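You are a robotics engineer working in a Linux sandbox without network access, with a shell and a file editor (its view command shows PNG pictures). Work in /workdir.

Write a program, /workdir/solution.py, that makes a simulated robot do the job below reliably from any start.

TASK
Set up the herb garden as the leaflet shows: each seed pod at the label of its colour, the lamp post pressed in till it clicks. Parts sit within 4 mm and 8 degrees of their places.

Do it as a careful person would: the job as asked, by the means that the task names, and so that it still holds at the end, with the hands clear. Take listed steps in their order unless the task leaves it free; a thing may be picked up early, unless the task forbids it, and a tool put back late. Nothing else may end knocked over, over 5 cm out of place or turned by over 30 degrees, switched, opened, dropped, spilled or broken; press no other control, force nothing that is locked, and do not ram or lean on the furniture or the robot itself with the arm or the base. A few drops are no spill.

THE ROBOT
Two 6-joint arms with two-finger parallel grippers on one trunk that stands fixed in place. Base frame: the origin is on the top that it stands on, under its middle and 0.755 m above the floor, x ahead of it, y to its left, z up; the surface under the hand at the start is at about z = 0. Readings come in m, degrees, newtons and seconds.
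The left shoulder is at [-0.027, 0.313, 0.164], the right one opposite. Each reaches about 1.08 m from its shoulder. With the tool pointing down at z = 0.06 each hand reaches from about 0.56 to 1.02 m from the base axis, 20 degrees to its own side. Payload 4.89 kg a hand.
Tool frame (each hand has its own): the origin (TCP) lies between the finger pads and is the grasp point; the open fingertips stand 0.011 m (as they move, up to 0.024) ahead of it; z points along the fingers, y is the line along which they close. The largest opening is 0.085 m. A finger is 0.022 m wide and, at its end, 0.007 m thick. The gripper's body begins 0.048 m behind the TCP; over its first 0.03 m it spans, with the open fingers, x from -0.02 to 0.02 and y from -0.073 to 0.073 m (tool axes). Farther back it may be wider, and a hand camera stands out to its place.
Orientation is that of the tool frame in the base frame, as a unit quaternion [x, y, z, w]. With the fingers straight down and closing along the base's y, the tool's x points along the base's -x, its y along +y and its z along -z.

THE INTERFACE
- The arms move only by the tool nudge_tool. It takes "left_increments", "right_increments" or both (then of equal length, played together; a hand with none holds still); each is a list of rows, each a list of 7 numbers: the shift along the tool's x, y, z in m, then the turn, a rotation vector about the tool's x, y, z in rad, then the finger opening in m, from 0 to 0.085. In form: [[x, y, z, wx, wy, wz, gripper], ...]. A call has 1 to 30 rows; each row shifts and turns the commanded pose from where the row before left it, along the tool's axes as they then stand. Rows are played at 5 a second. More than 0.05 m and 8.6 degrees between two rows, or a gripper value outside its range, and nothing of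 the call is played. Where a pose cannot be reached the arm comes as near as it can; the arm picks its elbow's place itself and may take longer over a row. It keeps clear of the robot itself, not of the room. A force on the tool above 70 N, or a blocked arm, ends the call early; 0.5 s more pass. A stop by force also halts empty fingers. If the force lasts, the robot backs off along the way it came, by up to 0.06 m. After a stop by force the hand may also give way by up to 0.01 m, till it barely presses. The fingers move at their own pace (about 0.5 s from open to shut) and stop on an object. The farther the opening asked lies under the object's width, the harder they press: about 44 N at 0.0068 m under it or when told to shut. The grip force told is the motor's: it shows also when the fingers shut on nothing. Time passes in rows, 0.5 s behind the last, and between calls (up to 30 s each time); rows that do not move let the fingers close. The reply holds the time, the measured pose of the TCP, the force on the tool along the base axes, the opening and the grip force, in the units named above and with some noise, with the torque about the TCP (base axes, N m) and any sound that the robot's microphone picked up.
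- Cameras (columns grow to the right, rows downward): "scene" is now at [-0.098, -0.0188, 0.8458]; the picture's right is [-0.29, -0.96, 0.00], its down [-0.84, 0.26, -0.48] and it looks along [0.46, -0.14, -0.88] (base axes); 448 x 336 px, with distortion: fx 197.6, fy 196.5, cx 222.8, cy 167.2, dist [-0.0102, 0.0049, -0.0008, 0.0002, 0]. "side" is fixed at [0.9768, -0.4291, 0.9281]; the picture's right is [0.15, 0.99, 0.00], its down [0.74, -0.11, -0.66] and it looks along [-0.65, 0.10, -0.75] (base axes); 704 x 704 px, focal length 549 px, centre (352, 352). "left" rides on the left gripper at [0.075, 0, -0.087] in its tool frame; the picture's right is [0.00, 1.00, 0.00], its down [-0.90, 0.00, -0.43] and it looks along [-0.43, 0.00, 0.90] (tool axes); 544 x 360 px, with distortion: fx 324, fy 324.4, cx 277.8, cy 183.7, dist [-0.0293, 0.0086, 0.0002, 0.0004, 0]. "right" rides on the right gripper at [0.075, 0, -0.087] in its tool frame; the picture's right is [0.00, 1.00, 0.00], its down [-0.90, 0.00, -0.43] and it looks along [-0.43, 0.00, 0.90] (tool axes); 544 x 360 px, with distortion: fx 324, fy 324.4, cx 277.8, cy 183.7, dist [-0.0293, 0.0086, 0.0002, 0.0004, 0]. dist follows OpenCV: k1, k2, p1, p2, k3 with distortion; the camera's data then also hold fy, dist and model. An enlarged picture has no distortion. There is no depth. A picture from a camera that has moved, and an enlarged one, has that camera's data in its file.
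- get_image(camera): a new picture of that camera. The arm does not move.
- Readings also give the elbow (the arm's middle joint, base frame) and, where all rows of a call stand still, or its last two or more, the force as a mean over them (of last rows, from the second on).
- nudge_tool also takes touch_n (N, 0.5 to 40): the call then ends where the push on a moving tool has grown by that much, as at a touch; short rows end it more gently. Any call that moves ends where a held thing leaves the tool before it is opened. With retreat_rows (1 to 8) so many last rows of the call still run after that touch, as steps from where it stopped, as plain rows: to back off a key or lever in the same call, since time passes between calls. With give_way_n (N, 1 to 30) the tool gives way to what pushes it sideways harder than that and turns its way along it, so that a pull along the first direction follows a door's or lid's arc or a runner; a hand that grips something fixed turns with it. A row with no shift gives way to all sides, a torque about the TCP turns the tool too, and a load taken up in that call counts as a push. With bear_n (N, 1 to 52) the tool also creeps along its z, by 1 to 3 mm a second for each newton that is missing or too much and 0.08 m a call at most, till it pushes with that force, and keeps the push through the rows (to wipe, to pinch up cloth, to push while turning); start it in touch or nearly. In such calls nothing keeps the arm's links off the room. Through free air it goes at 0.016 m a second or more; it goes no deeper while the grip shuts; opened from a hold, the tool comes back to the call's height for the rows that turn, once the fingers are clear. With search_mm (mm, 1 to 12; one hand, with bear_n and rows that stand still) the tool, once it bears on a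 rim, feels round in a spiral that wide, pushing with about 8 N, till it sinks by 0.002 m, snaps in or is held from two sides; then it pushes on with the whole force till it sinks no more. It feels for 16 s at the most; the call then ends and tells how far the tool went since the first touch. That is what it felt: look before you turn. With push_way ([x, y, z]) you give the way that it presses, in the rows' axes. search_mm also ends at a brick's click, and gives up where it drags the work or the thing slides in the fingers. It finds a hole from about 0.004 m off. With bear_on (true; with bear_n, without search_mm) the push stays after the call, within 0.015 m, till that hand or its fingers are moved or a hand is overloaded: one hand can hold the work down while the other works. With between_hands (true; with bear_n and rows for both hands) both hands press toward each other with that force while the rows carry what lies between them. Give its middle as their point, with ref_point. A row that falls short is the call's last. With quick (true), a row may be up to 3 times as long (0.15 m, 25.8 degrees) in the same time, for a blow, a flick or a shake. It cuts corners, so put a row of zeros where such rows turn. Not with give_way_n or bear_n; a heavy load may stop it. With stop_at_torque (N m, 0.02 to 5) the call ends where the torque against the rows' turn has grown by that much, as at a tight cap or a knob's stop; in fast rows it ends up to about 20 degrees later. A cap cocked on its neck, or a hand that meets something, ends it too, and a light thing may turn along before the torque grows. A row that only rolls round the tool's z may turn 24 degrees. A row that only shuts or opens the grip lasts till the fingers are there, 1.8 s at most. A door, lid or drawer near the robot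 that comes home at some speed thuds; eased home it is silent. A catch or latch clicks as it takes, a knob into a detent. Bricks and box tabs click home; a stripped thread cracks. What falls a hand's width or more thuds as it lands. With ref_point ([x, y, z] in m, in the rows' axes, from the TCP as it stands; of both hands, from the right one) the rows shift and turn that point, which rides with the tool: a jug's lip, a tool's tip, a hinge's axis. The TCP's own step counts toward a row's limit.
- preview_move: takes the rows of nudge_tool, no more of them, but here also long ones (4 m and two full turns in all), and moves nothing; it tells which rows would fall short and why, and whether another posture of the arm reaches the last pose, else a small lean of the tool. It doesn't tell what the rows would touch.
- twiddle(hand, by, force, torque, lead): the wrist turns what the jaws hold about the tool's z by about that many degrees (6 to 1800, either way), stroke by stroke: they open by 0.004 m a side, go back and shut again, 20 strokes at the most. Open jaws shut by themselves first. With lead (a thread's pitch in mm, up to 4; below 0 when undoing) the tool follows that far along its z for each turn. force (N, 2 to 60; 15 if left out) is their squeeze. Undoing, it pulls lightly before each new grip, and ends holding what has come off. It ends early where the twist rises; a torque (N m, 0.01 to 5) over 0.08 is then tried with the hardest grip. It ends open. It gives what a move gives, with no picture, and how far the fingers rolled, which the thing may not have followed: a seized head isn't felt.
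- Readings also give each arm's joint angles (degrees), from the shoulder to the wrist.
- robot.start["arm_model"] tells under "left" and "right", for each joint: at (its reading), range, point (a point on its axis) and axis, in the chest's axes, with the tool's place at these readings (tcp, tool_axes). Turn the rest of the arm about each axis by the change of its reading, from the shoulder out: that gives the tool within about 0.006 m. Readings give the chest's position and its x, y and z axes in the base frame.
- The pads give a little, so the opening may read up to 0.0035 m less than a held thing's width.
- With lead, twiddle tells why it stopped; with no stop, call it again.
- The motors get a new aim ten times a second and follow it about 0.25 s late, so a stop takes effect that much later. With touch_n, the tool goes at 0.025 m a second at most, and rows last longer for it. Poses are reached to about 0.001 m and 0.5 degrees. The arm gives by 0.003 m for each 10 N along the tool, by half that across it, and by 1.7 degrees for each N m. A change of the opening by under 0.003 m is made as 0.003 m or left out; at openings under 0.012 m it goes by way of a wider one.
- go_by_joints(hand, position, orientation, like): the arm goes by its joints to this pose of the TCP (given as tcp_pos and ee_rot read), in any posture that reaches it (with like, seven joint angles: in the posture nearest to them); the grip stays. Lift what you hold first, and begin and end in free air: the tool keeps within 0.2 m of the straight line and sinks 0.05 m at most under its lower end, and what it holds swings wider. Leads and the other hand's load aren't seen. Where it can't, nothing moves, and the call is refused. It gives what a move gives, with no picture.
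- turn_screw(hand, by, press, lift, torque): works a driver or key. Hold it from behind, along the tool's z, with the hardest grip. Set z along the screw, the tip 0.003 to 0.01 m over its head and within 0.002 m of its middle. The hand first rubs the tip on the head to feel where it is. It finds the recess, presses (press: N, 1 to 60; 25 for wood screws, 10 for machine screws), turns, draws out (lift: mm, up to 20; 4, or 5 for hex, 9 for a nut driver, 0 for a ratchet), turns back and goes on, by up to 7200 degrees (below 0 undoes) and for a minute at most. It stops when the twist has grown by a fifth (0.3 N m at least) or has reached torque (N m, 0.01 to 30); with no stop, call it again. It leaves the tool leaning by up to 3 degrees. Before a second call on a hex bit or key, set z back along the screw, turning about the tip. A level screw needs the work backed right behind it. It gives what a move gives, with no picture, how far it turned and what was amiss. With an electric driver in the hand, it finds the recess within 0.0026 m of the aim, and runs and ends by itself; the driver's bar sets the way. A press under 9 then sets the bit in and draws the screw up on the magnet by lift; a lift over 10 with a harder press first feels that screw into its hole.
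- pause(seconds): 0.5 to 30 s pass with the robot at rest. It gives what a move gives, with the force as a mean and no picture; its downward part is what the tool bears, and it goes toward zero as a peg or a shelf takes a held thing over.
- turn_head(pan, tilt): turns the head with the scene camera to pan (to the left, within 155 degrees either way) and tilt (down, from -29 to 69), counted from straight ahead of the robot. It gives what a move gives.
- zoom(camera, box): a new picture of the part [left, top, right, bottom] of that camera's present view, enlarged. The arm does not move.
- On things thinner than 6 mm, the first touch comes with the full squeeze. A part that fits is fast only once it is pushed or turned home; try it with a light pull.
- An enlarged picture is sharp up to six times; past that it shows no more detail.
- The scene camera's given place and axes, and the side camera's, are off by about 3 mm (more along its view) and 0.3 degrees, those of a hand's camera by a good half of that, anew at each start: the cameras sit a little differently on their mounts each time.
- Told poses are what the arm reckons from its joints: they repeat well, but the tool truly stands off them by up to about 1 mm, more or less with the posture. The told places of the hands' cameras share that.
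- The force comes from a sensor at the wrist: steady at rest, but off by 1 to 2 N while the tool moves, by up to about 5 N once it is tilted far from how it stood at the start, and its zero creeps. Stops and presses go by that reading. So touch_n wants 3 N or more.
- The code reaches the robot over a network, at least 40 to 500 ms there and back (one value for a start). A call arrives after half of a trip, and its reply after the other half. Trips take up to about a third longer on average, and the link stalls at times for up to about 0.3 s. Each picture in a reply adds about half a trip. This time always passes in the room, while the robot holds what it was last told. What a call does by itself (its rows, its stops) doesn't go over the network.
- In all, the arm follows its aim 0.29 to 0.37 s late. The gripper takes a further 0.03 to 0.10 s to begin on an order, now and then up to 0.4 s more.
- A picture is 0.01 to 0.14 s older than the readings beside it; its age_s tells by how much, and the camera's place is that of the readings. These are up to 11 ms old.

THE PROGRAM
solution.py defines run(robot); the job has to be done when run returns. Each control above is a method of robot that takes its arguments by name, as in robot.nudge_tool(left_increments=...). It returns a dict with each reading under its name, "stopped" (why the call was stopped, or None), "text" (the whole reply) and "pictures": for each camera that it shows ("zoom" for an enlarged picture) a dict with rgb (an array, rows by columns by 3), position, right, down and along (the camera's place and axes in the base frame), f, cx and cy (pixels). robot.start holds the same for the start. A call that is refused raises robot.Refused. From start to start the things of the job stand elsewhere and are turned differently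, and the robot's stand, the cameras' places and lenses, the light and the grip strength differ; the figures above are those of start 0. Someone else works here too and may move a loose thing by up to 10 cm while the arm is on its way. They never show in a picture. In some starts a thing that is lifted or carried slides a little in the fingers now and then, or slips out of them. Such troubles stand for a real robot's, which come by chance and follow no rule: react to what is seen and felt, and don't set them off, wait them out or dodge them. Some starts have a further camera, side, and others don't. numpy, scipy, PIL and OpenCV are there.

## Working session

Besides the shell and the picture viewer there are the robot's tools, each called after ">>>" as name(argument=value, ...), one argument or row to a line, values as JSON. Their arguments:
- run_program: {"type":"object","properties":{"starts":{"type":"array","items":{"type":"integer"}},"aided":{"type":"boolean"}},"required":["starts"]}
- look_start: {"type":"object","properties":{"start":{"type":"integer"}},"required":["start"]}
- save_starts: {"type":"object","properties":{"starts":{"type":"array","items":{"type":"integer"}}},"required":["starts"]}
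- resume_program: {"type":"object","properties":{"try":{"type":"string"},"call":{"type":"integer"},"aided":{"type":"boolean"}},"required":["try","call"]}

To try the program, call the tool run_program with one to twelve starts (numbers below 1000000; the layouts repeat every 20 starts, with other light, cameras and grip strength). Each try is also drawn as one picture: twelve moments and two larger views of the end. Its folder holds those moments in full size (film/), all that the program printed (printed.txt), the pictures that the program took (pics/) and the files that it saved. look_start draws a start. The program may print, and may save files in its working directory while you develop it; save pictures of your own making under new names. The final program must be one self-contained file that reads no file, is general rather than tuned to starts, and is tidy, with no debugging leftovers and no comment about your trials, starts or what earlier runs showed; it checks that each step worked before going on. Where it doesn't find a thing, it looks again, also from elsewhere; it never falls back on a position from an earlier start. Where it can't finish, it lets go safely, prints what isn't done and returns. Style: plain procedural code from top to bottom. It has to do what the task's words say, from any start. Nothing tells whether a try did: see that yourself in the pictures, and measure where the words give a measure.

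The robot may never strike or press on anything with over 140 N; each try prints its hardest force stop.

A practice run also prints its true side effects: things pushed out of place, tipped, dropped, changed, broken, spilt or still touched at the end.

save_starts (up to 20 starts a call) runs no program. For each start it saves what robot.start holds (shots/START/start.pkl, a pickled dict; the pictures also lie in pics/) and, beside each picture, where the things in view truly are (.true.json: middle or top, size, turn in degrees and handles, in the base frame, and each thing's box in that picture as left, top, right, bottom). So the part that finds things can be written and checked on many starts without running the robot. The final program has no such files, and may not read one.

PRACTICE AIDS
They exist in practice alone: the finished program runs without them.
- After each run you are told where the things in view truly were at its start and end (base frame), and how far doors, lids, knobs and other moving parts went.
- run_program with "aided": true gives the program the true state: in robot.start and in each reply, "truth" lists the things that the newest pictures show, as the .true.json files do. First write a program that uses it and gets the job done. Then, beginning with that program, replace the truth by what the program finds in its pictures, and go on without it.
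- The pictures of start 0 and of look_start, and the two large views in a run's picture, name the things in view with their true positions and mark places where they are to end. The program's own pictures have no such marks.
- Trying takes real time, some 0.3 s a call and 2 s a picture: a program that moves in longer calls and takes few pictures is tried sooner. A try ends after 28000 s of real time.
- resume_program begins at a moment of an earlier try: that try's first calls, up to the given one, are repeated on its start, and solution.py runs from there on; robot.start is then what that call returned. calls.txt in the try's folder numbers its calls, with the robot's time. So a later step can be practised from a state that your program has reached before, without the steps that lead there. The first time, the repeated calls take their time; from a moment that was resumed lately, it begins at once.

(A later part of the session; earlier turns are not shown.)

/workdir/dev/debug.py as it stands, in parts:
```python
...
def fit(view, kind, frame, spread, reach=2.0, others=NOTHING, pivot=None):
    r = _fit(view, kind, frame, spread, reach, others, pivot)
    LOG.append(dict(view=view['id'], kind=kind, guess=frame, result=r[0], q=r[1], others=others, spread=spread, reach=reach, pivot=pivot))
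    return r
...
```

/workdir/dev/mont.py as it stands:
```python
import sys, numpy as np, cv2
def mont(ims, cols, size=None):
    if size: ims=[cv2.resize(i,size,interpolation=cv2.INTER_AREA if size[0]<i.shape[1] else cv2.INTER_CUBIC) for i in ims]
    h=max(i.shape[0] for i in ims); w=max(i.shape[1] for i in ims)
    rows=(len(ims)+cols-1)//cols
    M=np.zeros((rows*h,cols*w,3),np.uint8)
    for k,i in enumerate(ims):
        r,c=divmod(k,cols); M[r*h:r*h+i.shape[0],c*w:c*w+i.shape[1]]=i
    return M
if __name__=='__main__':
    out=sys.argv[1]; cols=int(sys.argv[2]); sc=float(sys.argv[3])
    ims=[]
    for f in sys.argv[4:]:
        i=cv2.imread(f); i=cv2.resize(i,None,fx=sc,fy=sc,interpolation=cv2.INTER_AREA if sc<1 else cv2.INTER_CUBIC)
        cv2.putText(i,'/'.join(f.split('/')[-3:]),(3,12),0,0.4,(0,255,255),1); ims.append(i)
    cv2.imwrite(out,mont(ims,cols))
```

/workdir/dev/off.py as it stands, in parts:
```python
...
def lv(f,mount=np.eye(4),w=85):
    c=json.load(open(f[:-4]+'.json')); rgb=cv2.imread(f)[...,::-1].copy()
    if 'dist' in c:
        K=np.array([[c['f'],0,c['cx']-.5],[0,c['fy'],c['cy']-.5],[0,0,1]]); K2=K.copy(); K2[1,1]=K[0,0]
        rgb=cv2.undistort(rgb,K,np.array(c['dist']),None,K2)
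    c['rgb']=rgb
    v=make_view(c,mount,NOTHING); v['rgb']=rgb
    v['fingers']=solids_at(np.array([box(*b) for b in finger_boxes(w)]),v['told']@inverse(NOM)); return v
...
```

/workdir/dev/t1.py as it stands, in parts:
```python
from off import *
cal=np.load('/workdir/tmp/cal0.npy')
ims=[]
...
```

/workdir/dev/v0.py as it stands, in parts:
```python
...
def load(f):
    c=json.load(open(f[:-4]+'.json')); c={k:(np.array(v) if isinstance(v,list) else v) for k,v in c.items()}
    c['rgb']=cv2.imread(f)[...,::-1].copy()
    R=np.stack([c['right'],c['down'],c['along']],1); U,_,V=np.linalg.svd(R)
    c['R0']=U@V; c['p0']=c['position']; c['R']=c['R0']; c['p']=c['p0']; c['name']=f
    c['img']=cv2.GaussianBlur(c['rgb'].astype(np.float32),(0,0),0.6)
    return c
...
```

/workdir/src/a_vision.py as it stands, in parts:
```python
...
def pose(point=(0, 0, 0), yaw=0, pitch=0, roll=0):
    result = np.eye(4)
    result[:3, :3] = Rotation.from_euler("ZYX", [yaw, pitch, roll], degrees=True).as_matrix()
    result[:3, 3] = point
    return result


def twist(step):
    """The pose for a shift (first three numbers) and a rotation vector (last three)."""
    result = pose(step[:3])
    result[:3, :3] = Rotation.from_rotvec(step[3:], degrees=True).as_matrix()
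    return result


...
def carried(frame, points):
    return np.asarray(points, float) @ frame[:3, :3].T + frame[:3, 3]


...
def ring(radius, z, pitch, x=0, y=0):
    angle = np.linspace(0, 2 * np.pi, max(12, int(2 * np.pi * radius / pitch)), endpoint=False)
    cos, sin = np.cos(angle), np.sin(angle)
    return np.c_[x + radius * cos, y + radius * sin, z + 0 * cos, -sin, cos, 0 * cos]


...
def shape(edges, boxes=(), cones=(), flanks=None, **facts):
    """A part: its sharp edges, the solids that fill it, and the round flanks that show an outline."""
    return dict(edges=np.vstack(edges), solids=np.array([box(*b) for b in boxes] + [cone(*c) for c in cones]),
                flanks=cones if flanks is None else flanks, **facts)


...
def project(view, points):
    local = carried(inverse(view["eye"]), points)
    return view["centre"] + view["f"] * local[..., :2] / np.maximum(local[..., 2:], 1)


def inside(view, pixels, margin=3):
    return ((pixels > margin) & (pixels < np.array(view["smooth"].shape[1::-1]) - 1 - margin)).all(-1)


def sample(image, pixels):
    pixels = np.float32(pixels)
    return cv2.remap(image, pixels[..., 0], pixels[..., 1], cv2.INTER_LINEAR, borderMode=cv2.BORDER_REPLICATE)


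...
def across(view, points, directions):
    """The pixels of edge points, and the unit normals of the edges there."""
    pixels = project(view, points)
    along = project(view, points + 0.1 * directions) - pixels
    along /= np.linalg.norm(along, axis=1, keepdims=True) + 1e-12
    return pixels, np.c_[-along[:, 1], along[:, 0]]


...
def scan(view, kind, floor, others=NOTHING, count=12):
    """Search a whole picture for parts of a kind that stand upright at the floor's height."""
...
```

View /workdir/start0/pics/000_scene.png

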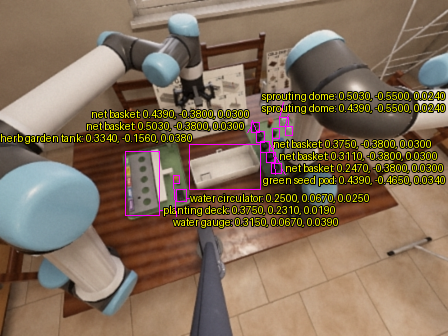

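View /workdir/start0/pics/000_side.png

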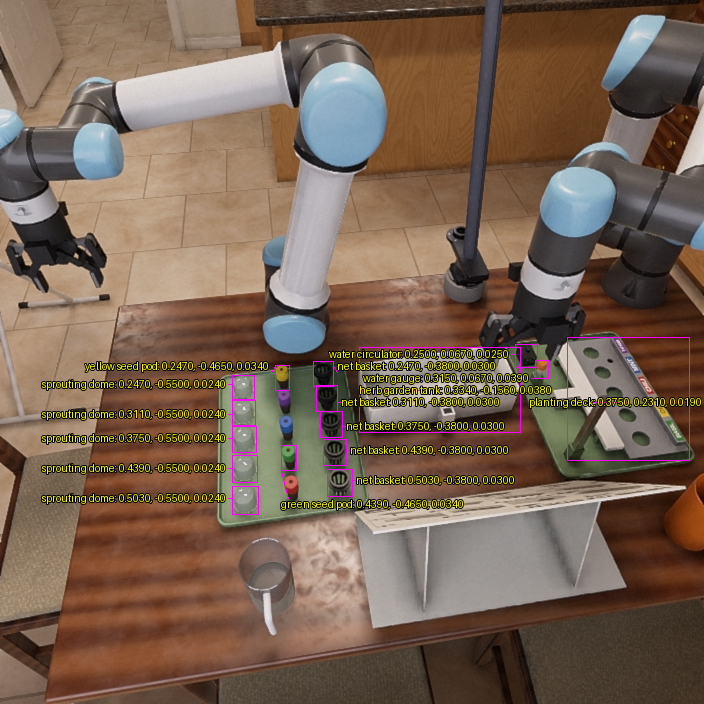

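View /workdir/tmp/a.png

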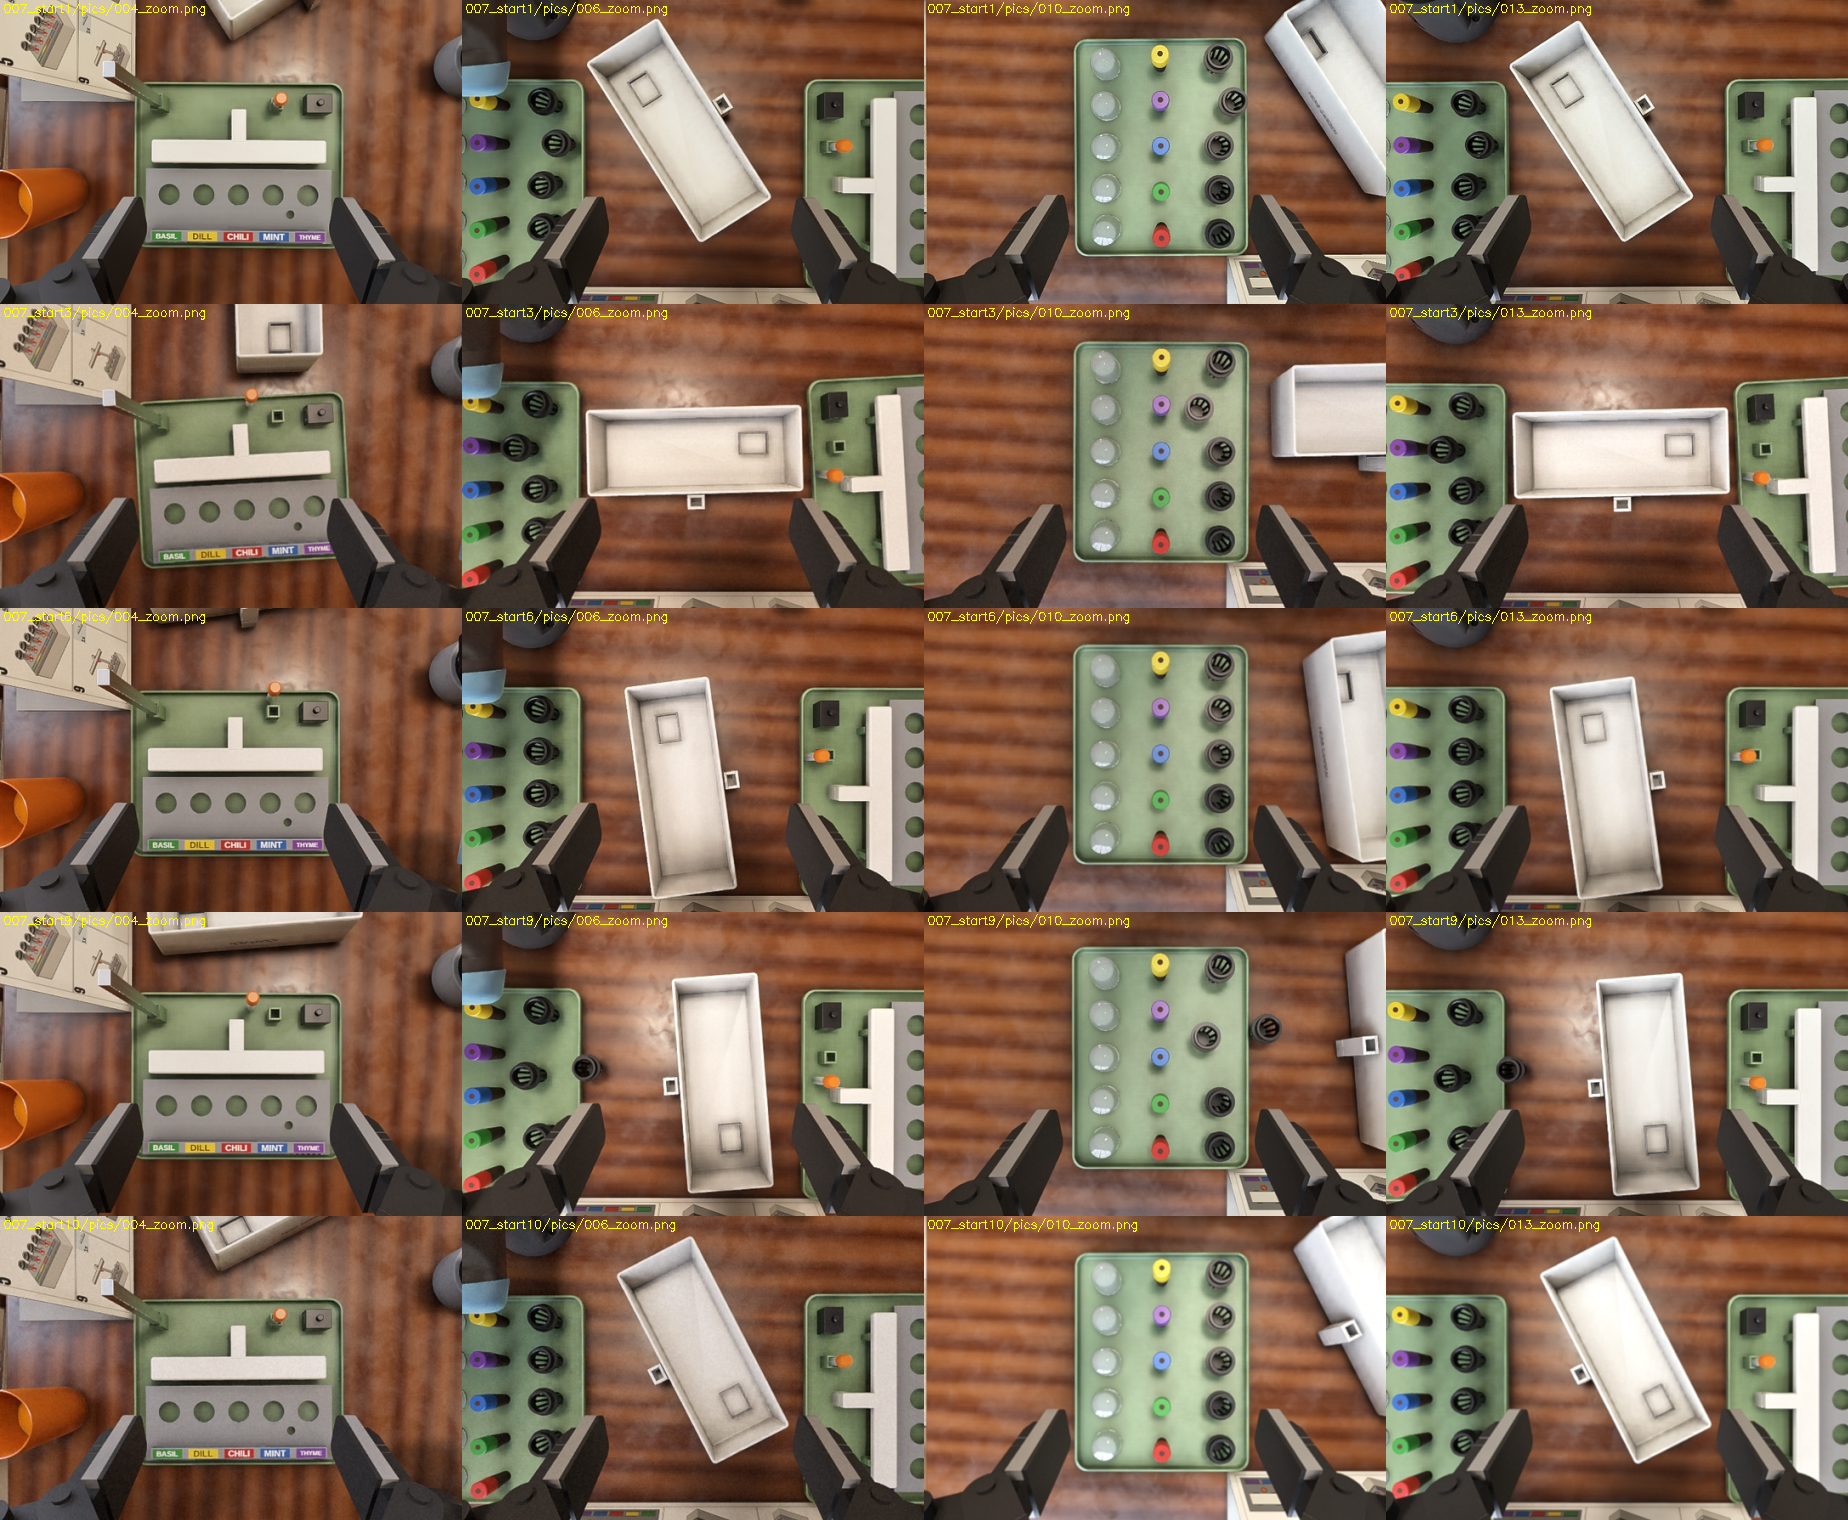

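```bash
cd /workdir && cat > dev/t2.py <<'EOF'
from off import *
import colorsys
def truth(k):
    out=[]
    seen=set()
    for f in sorted(glob.glob(f'/workdir/shots/{k}/pics/*.true.json')):
        for t in json.load(open(f))['things']:
            key=(t['name'],tuple(t['centre']))
            if key not in seen: seen.add(key); out.append(t)
    return out
NM={'tank':'tank','circulator':'circulator','deck':'deck','gauge':'gauge','basket':'basket','pod':'pod','dome':'dome'}
PAINT={'circulator':np.array([(x,y,30) for x in (-14,-9,9,14) for y in (-10,0,10)]),'gauge':ring(4,65,2)[:,:3],'basket':ring(19.5,37,5)[:,:3],'pod':ring(8,56,3)[:,:3],'dome':ring(10,36,3)[:,:3],
 'tank':np.array([(x,y,4) for x in (-40,0,40,80) for y in (-20,0,20)]),'deck':np.array([(x,-15,11) for x in range(-120,60,20)]),'lamp':np.array([(x,-55,31) for x in range(-120,121,20)]),'post':np.array([(x,y,190) for x in (-4,0,4) for y in (-2,2)])}
def col(v,kind,T):
    c=np.median(sample(v['smooth'],project(v,carried(T,PAINT[kind]))[None])[0],0); h,s,val=colorsys.rgb_to_hsv(*c); return '%d/%d/%d'%(h*360,s*100,val)
if __name__=='__main__':
  for k in map(int,sys.argv[1].split(',')):
    tr=truth(k); fs=sorted(glob.glob(f'/workdir/runs/007_start{k}/pics/*zoom.png')); print('== start',k)
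    for f,kinds in zip(fs,[['deck','lamp','post','circulator','gauge'],['tank'],['basket','pod','dome'],[]]):
        v=lv(f)
        for kind in kinds:
            if len(sys.argv)>2 and kind not in sys.argv[2]: continue
            r=scan(v,kind,0 if kind=='tank' else 6); s=[]
            for T,q in r[:(7 if kind in('basket','pod','dome') else 3)]:
                d=min([np.linalg.norm(np.array(t['centre'][:2])*1000-T[:2,3]) for t in tr if kind in t['name']]+[999])
                s.append('%s%.2f %s'%('[%.0f]'%d if d<15 else '(%.0f,%.0f)'%tuple(T[:2,3]),q,col(v,kind,T)))
            print(kind[:4],' | '.join(s))
EOF
cd dev && (python3 t2.py 1,3,6 > ../tmp/o1.txt & python3 t2.py 9,12,15 > ../tmp/o2.txt; wait); cat ../tmp/o1.txt ../tmp/o2.txt
```

```text
== start 1
deck [2]0.82 26/7/145 | (317,231)0.66 28/7/146 | (429,231)0.63 24/7/145
lamp (372,88)0.99 39/7/231 | (372,88)0.99 39/7/231 | (395,88)0.70 40/8/231
post (497,67)0.66 221/3/215 | (433,163)0.29 43/10/95 | (333,163)0.26 40/14/92
circ [3]0.71 30/17/135 | [3]0.71 30/17/135 | (346,105)0.45 76/27/129
gaug [3]0.67 27/45/241 | (418,208)0.36 78/26/108 | (560,53)0.32 37/19/205
tank [10]0.94 41/7/230 | [10]0.93 41/7/230 | [10]0.60 40/7/230
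bask [1]0.89 53/13/74 | [1]0.83 103/6/57 | [1]0.80 47/12/107 | [2]0.67 44/11/106 | [1]0.65 35/13/116 | (378,-543)0.50 92/16/150 | (438,-544)0.49 100/13/153
pod [0]0.92 117/46/189 | (502,-465)0.91 2/67/214 | (376,-465)0.86 218/44/225 | [2]0.78 52/60/242 | (312,-465)0.73 278/31/202 | (377,-381)0.53 71/14/60 | (439,-381)0.46 33/10/29
dome (372,-371)0.77 66/9/73 | (513,-370)0.69 85/8/72 | (302,-350)0.64 80/18/106 | [4]0.60 137/5/179 | (238,-373)0.59 87/11/104 | [4]0.55 132/6/188 | (442,-376)0.53 51/11/33
== start 3
deck [2]0.84 21/11/141 | (305,246)0.74 22/12/143 | (417,252)0.66 23/11/139
lamp (369,105)1.00 30/12/227 | (369,105)1.00 30/12/227 | (392,107)0.69 28/13/227
post (514,81)0.50 33/21/210 | (373,124)0.47 30/13/231 | (338,109)0.30 71/37/40
circ [1]0.57 26/21/126 | [1]0.57 26/21/126 | (372,115)0.45 32/12/230
gaug [2]0.63 25/54/235 | (602,44)0.35 31/24/154 | (538,69)0.34 37/41/91
tank [13]0.93 32/12/243 | [13]0.62 31/14/241 | (317,-164)0.57 31/12/244
bask [3]0.86 40/15/73 | [3]0.83 64/6/52 | [3]0.73 34/14/104 | [2]0.71 34/15/142 | [2]0.66 34/14/103 | (318,-546)0.45 98/10/139 | (441,-545)0.43 81/16/143
pod (378,-465)0.86 220/43/211 | (506,-465)0.85 2/70/208 | [3]0.81 114/46/177 | (313,-465)0.69 285/30/193 | [2]0.69 49/60/240 | (376,-379)0.43 63/14/62 | (508,-378)0.41 98/16/39
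dome (374,-370)0.62 40/11/74 | (515,-371)0.57 94/14/58 | (448,-367)0.54 46/11/64 | (237,-368)0.51 50/13/98 | (515,-560)0.51 100/10/142 | [11]0.51 89/4/172 | [9]0.48 78/5/168
== start 6
deck [3]0.79 22/10/146 | (434,231)0.61 18/8/144 | (322,232)0.61 19/9/146
lamp (377,88)1.00 29/10/229 | (377,88)1.00 29/10/229 | (400,88)0.70 27/10/229
post (502,67)0.65 311/2/211 | (457,168)0.31 18/8/154 | (427,163)0.29 34/15/86
circ [3]0.67 28/19/136 | [3]0.65 28/19/136 | (351,105)0.46 69/27/129
gaug [2]0.60 26/46/238 | (552,57)0.36 34/21/203 | (422,208)0.35 73/26/109
tank [14]0.85 29/10/240 | [14]0.85 29/10/239 | [14]0.63 30/10/240
bask [2]0.88 45/15/73 | [2]0.85 92/8/58 | [2]0.77 43/13/104 | [2]0.67 40/14/124 | [2]0.66 44/14/104 | (440,-544)0.47 93/11/147 | (318,-546)0.44 110/10/143
pod (505,-464)0.88 2/68/208 | (377,-465)0.87 219/43/212 | [2]0.86 115/45/179 | [2]0.73 51/60/237 | (313,-465)0.62 282/31/194 | (378,-379)0.46 82/17/65 | [5]0.40 49/43/156
dome (443,-372)0.74 33/13/42 | (374,-370)0.74 42/10/84 | (320,-382)0.59 31/15/76 | [3]0.54 97/4/173 | [13]0.52 104/10/151 | (237,-374)0.51 63/11/86 | (308,-367)0.45 50/13/119
== start 9
deck [4]0.82 21/8/148 | (433,227)0.64 22/8/147 | (321,227)0.63 22/8/148
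lamp (377,84)0.98 31/8/230 | (400,84)0.71 31/8/229 | (354,84)0.69 32/8/231
post (502,63)0.62 315/1/212 | (439,161)0.32 40/11/95 | (377,111)0.31 33/7/233
circ [4]0.62 28/16/137 | (350,101)0.45 72/25/133 | (404,101)0.45 76/25/130
gaug [4]0.67 26/49/237 | (599,43)0.35 32/21/140 | (320,73)0.34 72/31/51
tank [11]0.90 31/9/247 | [11]0.64 31/9/246 | (373,-105)0.56 30/10/240
bask [2]0.86 52/10/73 | [2]0.84 86/5/56 | [2]0.71 24/16/89 | [1]0.70 41/10/130 | [1]0.69 39/10/107 | (440,-548)0.46 91/13/149 | (317,-548)0.42 97/11/148
pod (376,-466)0.89 219/43/220 | (505,-466)0.85 2/68/213 | [2]0.77 116/45/186 | (312,-467)0.69 280/30/202 | [2]0.69 51/59/240 | (441,-380)0.42 37/13/32 | (346,-404)0.41 38/12/83
dome (442,-373)0.69 24/9/44 | [7]0.62 108/4/176 | (514,-371)0.59 82/9/63 | (332,-300)0.57 16/31/84 | [13]0.53 117/4/179 | (235,-371)0.48 84/13/103 | [15]0.45 148/4/173
== start 12
deck [2]0.83 27/11/150 | (321,230)0.65 26/11/150 | (433,230)0.64 26/10/148
lamp (377,86)0.99 34/10/234 | (400,86)0.70 32/11/234 | (354,87)0.70 34/11/234
post (503,65)0.63 298/1/217 | (429,162)0.27 39/15/101 | (310,162)0.27 37/18/108
circ [2]0.62 28/22/137 | [2]0.60 28/22/137 | (404,103)0.52 70/27/128
gaug [2]0.60 26/47/243 | (326,82)0.38 80/28/77 | (549,31)0.35 29/48/93
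tank [10]0.88 33/9/220 | [10]0.62 34/10/219 | (277,-113)0.56 33/9/220
bask [1]0.85 37/21/81 | [1]0.83 59/11/62 | [0]0.75 35/20/116 | [0]0.69 34/19/137 | [1]0.62 32/18/111 | (316,-545)0.45 70/12/162 | (499,-547)0.42 81/16/156
pod (376,-465)0.84 220/40/222 | (504,-464)0.84 2/70/230 | [1]0.81 110/48/192 | [1]0.71 51/63/254 | (311,-465)0.59 292/29/202 | (376,-379)0.53 45/21/58 | (440,-379)0.47 36/22/34
dome (371,-369)0.66 35/16/95 | (445,-374)0.63 48/17/49 | [4]0.63 65/7/185 | (445,-367)0.62 51/17/79 | (518,-371)0.60 72/15/75 | (319,-382)0.60 34/21/89 | [9]0.56 71/7/193
== start 15
deck [2]0.85 14/8/150 | (269,229)0.66 15/8/151 | (381,229)0.58 11/7/148
lamp (325,85)0.88 24/8/235 | (325,196)0.60 24/8/235 | (347,85)0.59 25/9/235
post (450,65)0.56 347/3/210 | (419,149)0.30 25/8/232 | (240,164)0.29 19/58/122
circ [2]0.75 25/17/119 | [2]0.75 25/17/119 | (364,-59)0.41 26/12/209
gaug [2]0.60 26/42/243 | (335,203)0.41 71/24/119 | (546,43)0.35 29/19/154
tank [12]0.90 24/8/251 | [12]0.90 24/8/251 | [12]0.64 26/10/248
bask [1]0.82 41/19/80 | [0]0.77 43/19/117 | [0]0.65 37/18/144 | [1]0.55 42/15/74 | [1]0.55 33/13/115 | (329,-543)0.44 78/11/149 | (270,-543)0.42 81/13/152
pod [2]0.72 47/72/235 | (453,-464)0.72 3/69/235 | (262,-465)0.71 287/34/185 | (326,-465)0.56 223/32/218 | [0]0.51 106/41/195 | (444,-377)0.39 68/15/56 | (387,-380)0.37 56/17/63
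dome (386,-372)0.59 27/19/74 | (318,-374)0.57 32/18/99 | (183,-371)0.53 82/20/73 | (334,-382)0.53 35/19/89 | (456,-373)0.51 43/17/49 | (399,-381)0.49 48/19/71 | [9]0.45 55/7/172
```

```bash
cd /workdir && ls runs/005_start0/pics | grep png | tr '\n' ' '; cd dev && cat > t3.py <<'EOF'
from off import *
cal=np.load('/workdir/tmp/cal0.npy')
ims=[]
for f in sorted(glob.glob('/workdir/runs/005_start0/pics/*.png')):
    n=int(f.split('/')[-1][:3])
    if n<55: continue
    v=lv(f,twist(cal[1]))
    for x in (375,):
        T=pose((x,-550,6)); u=project(v,carried(T,np.vstack([ring(24,0,5)[:,:3],ring(24,40,5)[:,:3]])))
        if not inside(v,u).all(): continue
        lo=u.min(0).astype(int); hi=u.max(0).astype(int); im=v['rgb'][lo[1]:hi[1],lo[0]:hi[0],::-1]; s=380/max(im.shape[:2])
        im=cv2.resize(im,None,fx=s,fy=s,interpolation=cv2.INTER_CUBIC); cv2.putText(im,f.split('/')[-1]+' %.1f'%s,(2,12),0,0.45,(0,255,255),1); ims.append(im); print(f,v['eye'][:3,3]-T[:3,3],v['f'])
cv2.imwrite('/workdir/tmp/a.png',mont(ims,4))
EOF
python3 t3.py
```

```text
000_left.png 000_right.png 000_scene.png 000_side.png 014_left.png 017_left.png 020_left.png 022_left.png 025_left.png 027_left.png 030_left.png 032_left.png 035_left.png 037_left.png 040_left.png 042_left.png 044_left.png 047_left.png 049_left.png 052_left.png 053_zoom.png 059_right.png 062_right.png 065_right.png 067_right.png 070_right.png 072_right.png 075_right.png 077_right.png 080_right.png 082_right.png 085_right.png 087_right.png 089_right.png /workdir/runs/005_start0/pics/059_right.png [ 19.73  84.27 400.89] 324.0
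/workdir/runs/005_start0/pics/062_right.png [ 23.28  82.61 401.59] 324.0
/workdir/runs/005_start0/pics/065_right.png [ 25.03  81.69 400.59] 324.0
/workdir/runs/005_start0/pics/067_right.png [-94.16  84.77 338.82] 324.0
/workdir/runs/005_start0/pics/070_right.png [ 22.41  87.8  401.09] 324.0
/workdir/runs/005_start0/pics/072_right.png [ 24.28  89.1  400.89] 324.0
/workdir/runs/005_start0/pics/075_right.png [143.43  84.88 361.14] 324.0
/workdir/runs/005_start0/pics/077_right.png [ 21.71  85.18 270.49] 324.0
```

View /workdir/tmp/a.png

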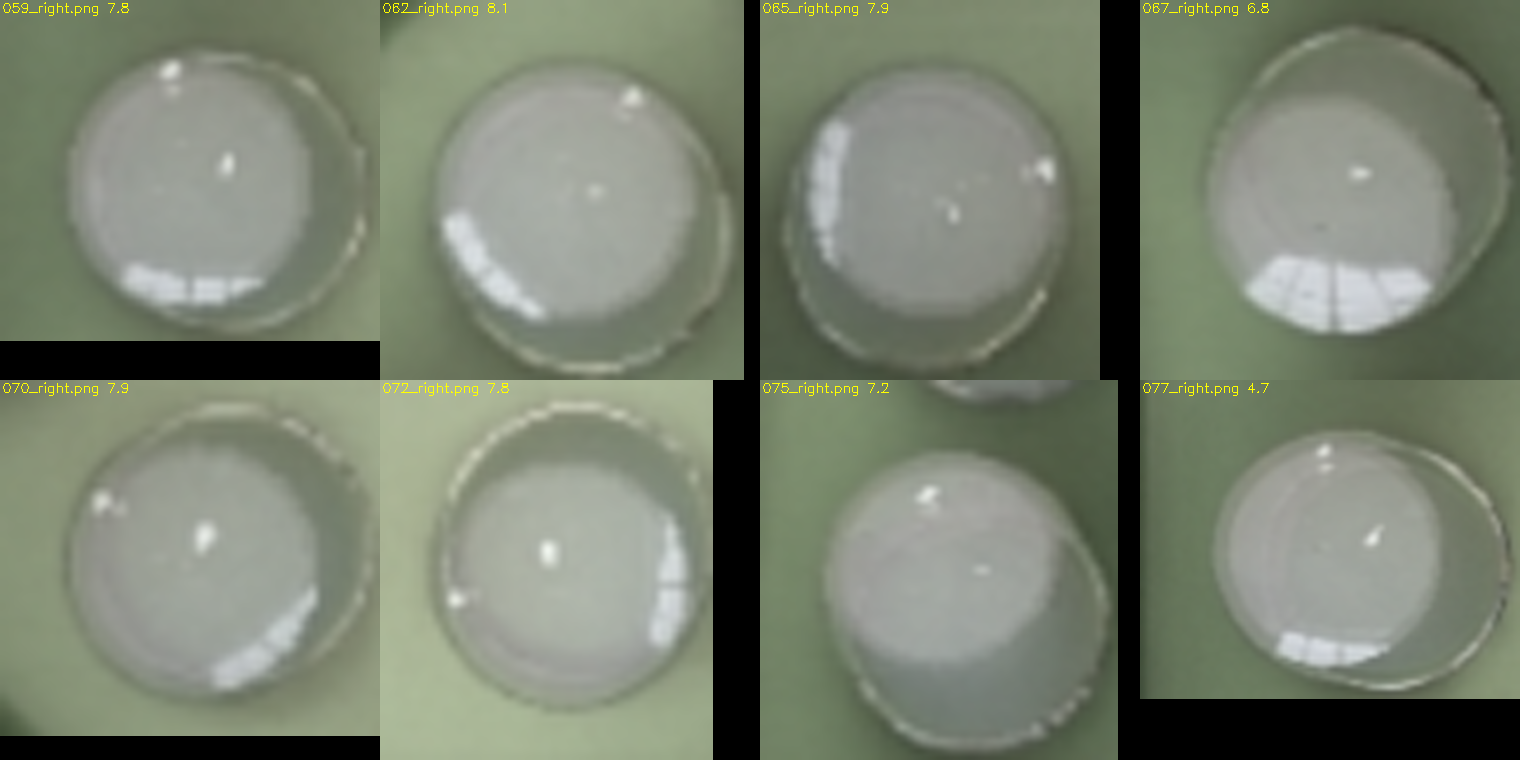

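```bash
cd /workdir/dev && cat > t4.py <<'EOF'
from off import *
cal=np.load('/workdir/tmp/cal0.npy')
vs=[lv(f'/workdir/runs/005_start0/pics/{n:03d}_right.png',twist(cal[1])) for n in (59,62,65,67,70,72,75,77)]
# offset of the frame from pods
off=[]
for v in vs:
    T,q=fit(v,'pod',pose((375,-465,6)),(20,20,.1,.1,.1,1),3); off.append(T[:2,3]-(375,-465))
off=np.mean(off,0); print(off)
R=np.arange(14,24,0.25); Z=np.arange(-2,42,1.); M=np.zeros((2,len(Z),len(R)))
for v in vs:
  for x in (247,311,375,439,503):
    c=np.array([x+off[0],-550+off[1],6]); e=v['eye'][:3,3]-c
    for i,z in enumerate(Z):
      for j,r in enumerate(R):
        E=ring(r,z,3); P=E[:,:3]+c; u,n=across(v,P,E[:,3:]); t=sample(v['tensor'],u[None])[0]
        p=np.sqrt(np.maximum(t[:,0]*(n[:,0]**2-n[:,1]**2)+t[:,1]*2*n[:,0]*n[:,1],0)); p=p/(p+6); far=E[:,:2]@e[:2]<0
        M[0,i,j]+=p[far].mean(); M[1,i,j]+=p[~far].mean()
ims=[]
for m in list(M)+[M.sum(0)]:
    i,j=np.unravel_index(m.argmax(),m.shape); print(Z[i],R[j],m.max()/40)
    ims.append(cv2.resize(cv2.applyColorMap(np.uint8(255*(m-m.min())/np.ptp(m))[::-1],cv2.COLORMAP_JET),None,fx=10,fy=10,interpolation=cv2.INTER_NEAREST))
cv2.imwrite('/workdir/tmp/a.png',mont(ims,3))
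m=M.sum(0); 
for lo,hi in ((0,8),(20,44)):
    i,j=np.unravel_index(m[lo:hi].argmax(),m[lo:hi].shape); print(Z[lo+i],R[j])
EOF
python3 t4.py
```

```text
[0.17 0.01]
28.0 18.25 0.6542902293987597
30.0 17.5 0.6958567707304625
30.0 17.5 1.3486181988361459
5.0 22.5
30.0 17.5
```

View /workdir/tmp/a.png

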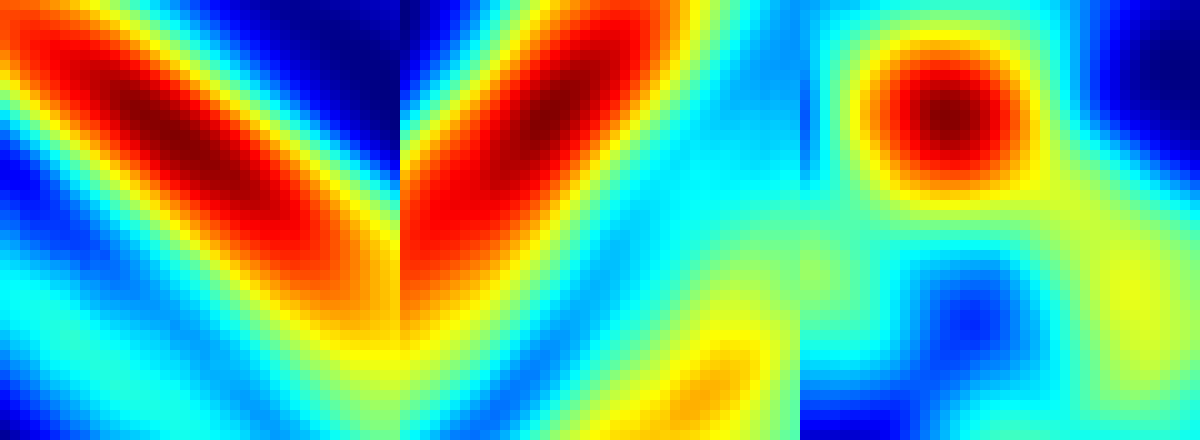

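```bash
cd /workdir/dev && cat > t3.py <<'EOF'
from off import *
cal=np.load('/workdir/tmp/cal0.npy')
ims=[]
def crop(v,P,tag,size=300):
    u=project(v,P)
    if not inside(v,u).all(): return
    lo=u.min(0).astype(int); hi=u.max(0).astype(int); im=v['rgb'][lo[1]:hi[1],lo[0]:hi[0],::-1]; s=size/max(im.shape[:2])
    im=cv2.resize(im,None,fx=s,fy=s,interpolation=cv2.INTER_CUBIC); im=np.uint8(255*(im/255.)**0.7); cv2.putText(im,tag+' %.1f'%s,(2,12),0,0.45,(0,255,255),1); ims.append(im)
for f in sorted(glob.glob('/workdir/runs/005_start0/pics/*.png')):
    n=int(f.split('/')[-1][:3])
    if n>55 or n==0: continue
    v=lv(f,twist(cal[0]))
    crop(v,carried(pose((250,67,6)),np.vstack([ring(30,0,5)[:,:3],ring(30,40,5)[:,:3]])),f.split('/')[-1])
cv2.imwrite('/workdir/tmp/a.png',mont(ims,6))
EOF
python3 t3.py; cd ..; python3 - <<'EOF'
import json,glob
for k in range(20):
    s=set()
    for f in glob.glob(f'shots/{k}/pics/*.true.json'):
        for t in json.load(open(f))['things']:
            if t['name'] in('water circulator','herb garden tank','water gauge','planting deck'): s.add((t['name'][-4:],tuple(round(c*1000) for c in t['centre'][:2]),t['yaw']))
    print(k,sorted(s))
EOF
```

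```text
0 [('ator', (250, 67), 0.0), ('auge', (315, 67), -90.0), ('deck', (375, 231), -180.0), ('tank', (334, -156), -88.0)]
1 [('ator', (250, 67), 0.0), ('auge', (315, 67), -90.0), ('deck', (375, 231), -180.0), ('tank', (287, -160), 33.0)]
2 [('ator', (250, 67), 0.0), ('auge', (315, 67), -90.0), ('deck', (375, 231), -180.0), ('tank', (351, -147), -86.0)]
3 [('ator', (244, 79), 3.0), ('auge', (353, 59), 104.0), ('deck', (360, 250), -177.0), ('tank', (330, -142), -88.0)]
4 [('ator', (250, 67), 0.0), ('auge', (315, 67), -90.0), ('deck', (375, 231), -180.0), ('tank', (327, -86), 1.0)]
5 [('ator', (250, 67), 0.0), ('auge', (325, 47), 31.0), ('deck', (375, 231), -180.0), ('tank', (343, -154), -89.0)]
6 [('ator', (250, 67), 0.0), ('auge', (318, 41), 136.0), ('deck', (375, 231), -180.0), ('tank', (362, -150), 8.0)]
7 [('ator', (250, 67), 0.0), ('auge', (315, 67), -90.0), ('deck', (375, 231), -180.0), ('tank', (290, -154), 26.0)]
8 [('ator', (250, 67), 0.0), ('auge', (315, 67), -90.0), ('deck', (375, 231), -180.0), ('tank', (327, -118), -5.0)]
9 [('ator', (250, 67), 0.0), ('auge', (352, 52), 105.0), ('deck', (375, 231), -180.0), ('tank', (354, -118), -175.0)]
10 [('ator', (250, 67), 0.0), ('auge', (315, 67), -90.0), ('deck', (375, 231), -180.0), ('tank', (305, -148), -153.0)]
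11 [('ator', (236, 86), -2.0), ('auge', (356, 64), 154.0), ('deck', (367, 245), 178.0), ('tank', (329, -134), 27.0)]
12 [('ator', (250, 67), 0.0), ('auge', (315, 67), -90.0), ('deck', (375, 231), -180.0), ('tank', (295, -129), 162.0)]
13 [('ator', (250, 67), 0.0), ('auge', (315, 67), -90.0), ('deck', (375, 231), -180.0), ('tank', (354, -127), 19.0)]
14 [('ator', (250, 67), 0.0), ('auge', (315, 67), -90.0), ('deck', (375, 231), -180.0), ('tank', (348, -156), -92.0)]
15 [('ator', (200, 67), 0.0), ('auge', (265, 67), -90.0), ('deck', (325, 231), -180.0), ('tank', (293, -138), -149.0)]
16 [('ator', (250, 67), 0.0), ('auge', (315, 67), -90.0), ('deck', (375, 231), -180.0), ('tank', (333, -160), -92.0)]
17 [('ator', (238, 73), -2.0), ('auge', (316, 47), -62.0), ('deck', (368, 233), 178.0), ('tank', (353, -179), -159.0)]
18 [('ator', (250, 67), 0.0), ('auge', (315, 67), -90.0), ('deck', (375, 231), -180.0), ('tank', (350, -150), -90.0)]
19 [('ator', (245, 87), 1.0), ('auge', (344, 67), 9.0), ('deck', (369, 252), -179.0), ('tank', (310, -130), -90.0)]
```

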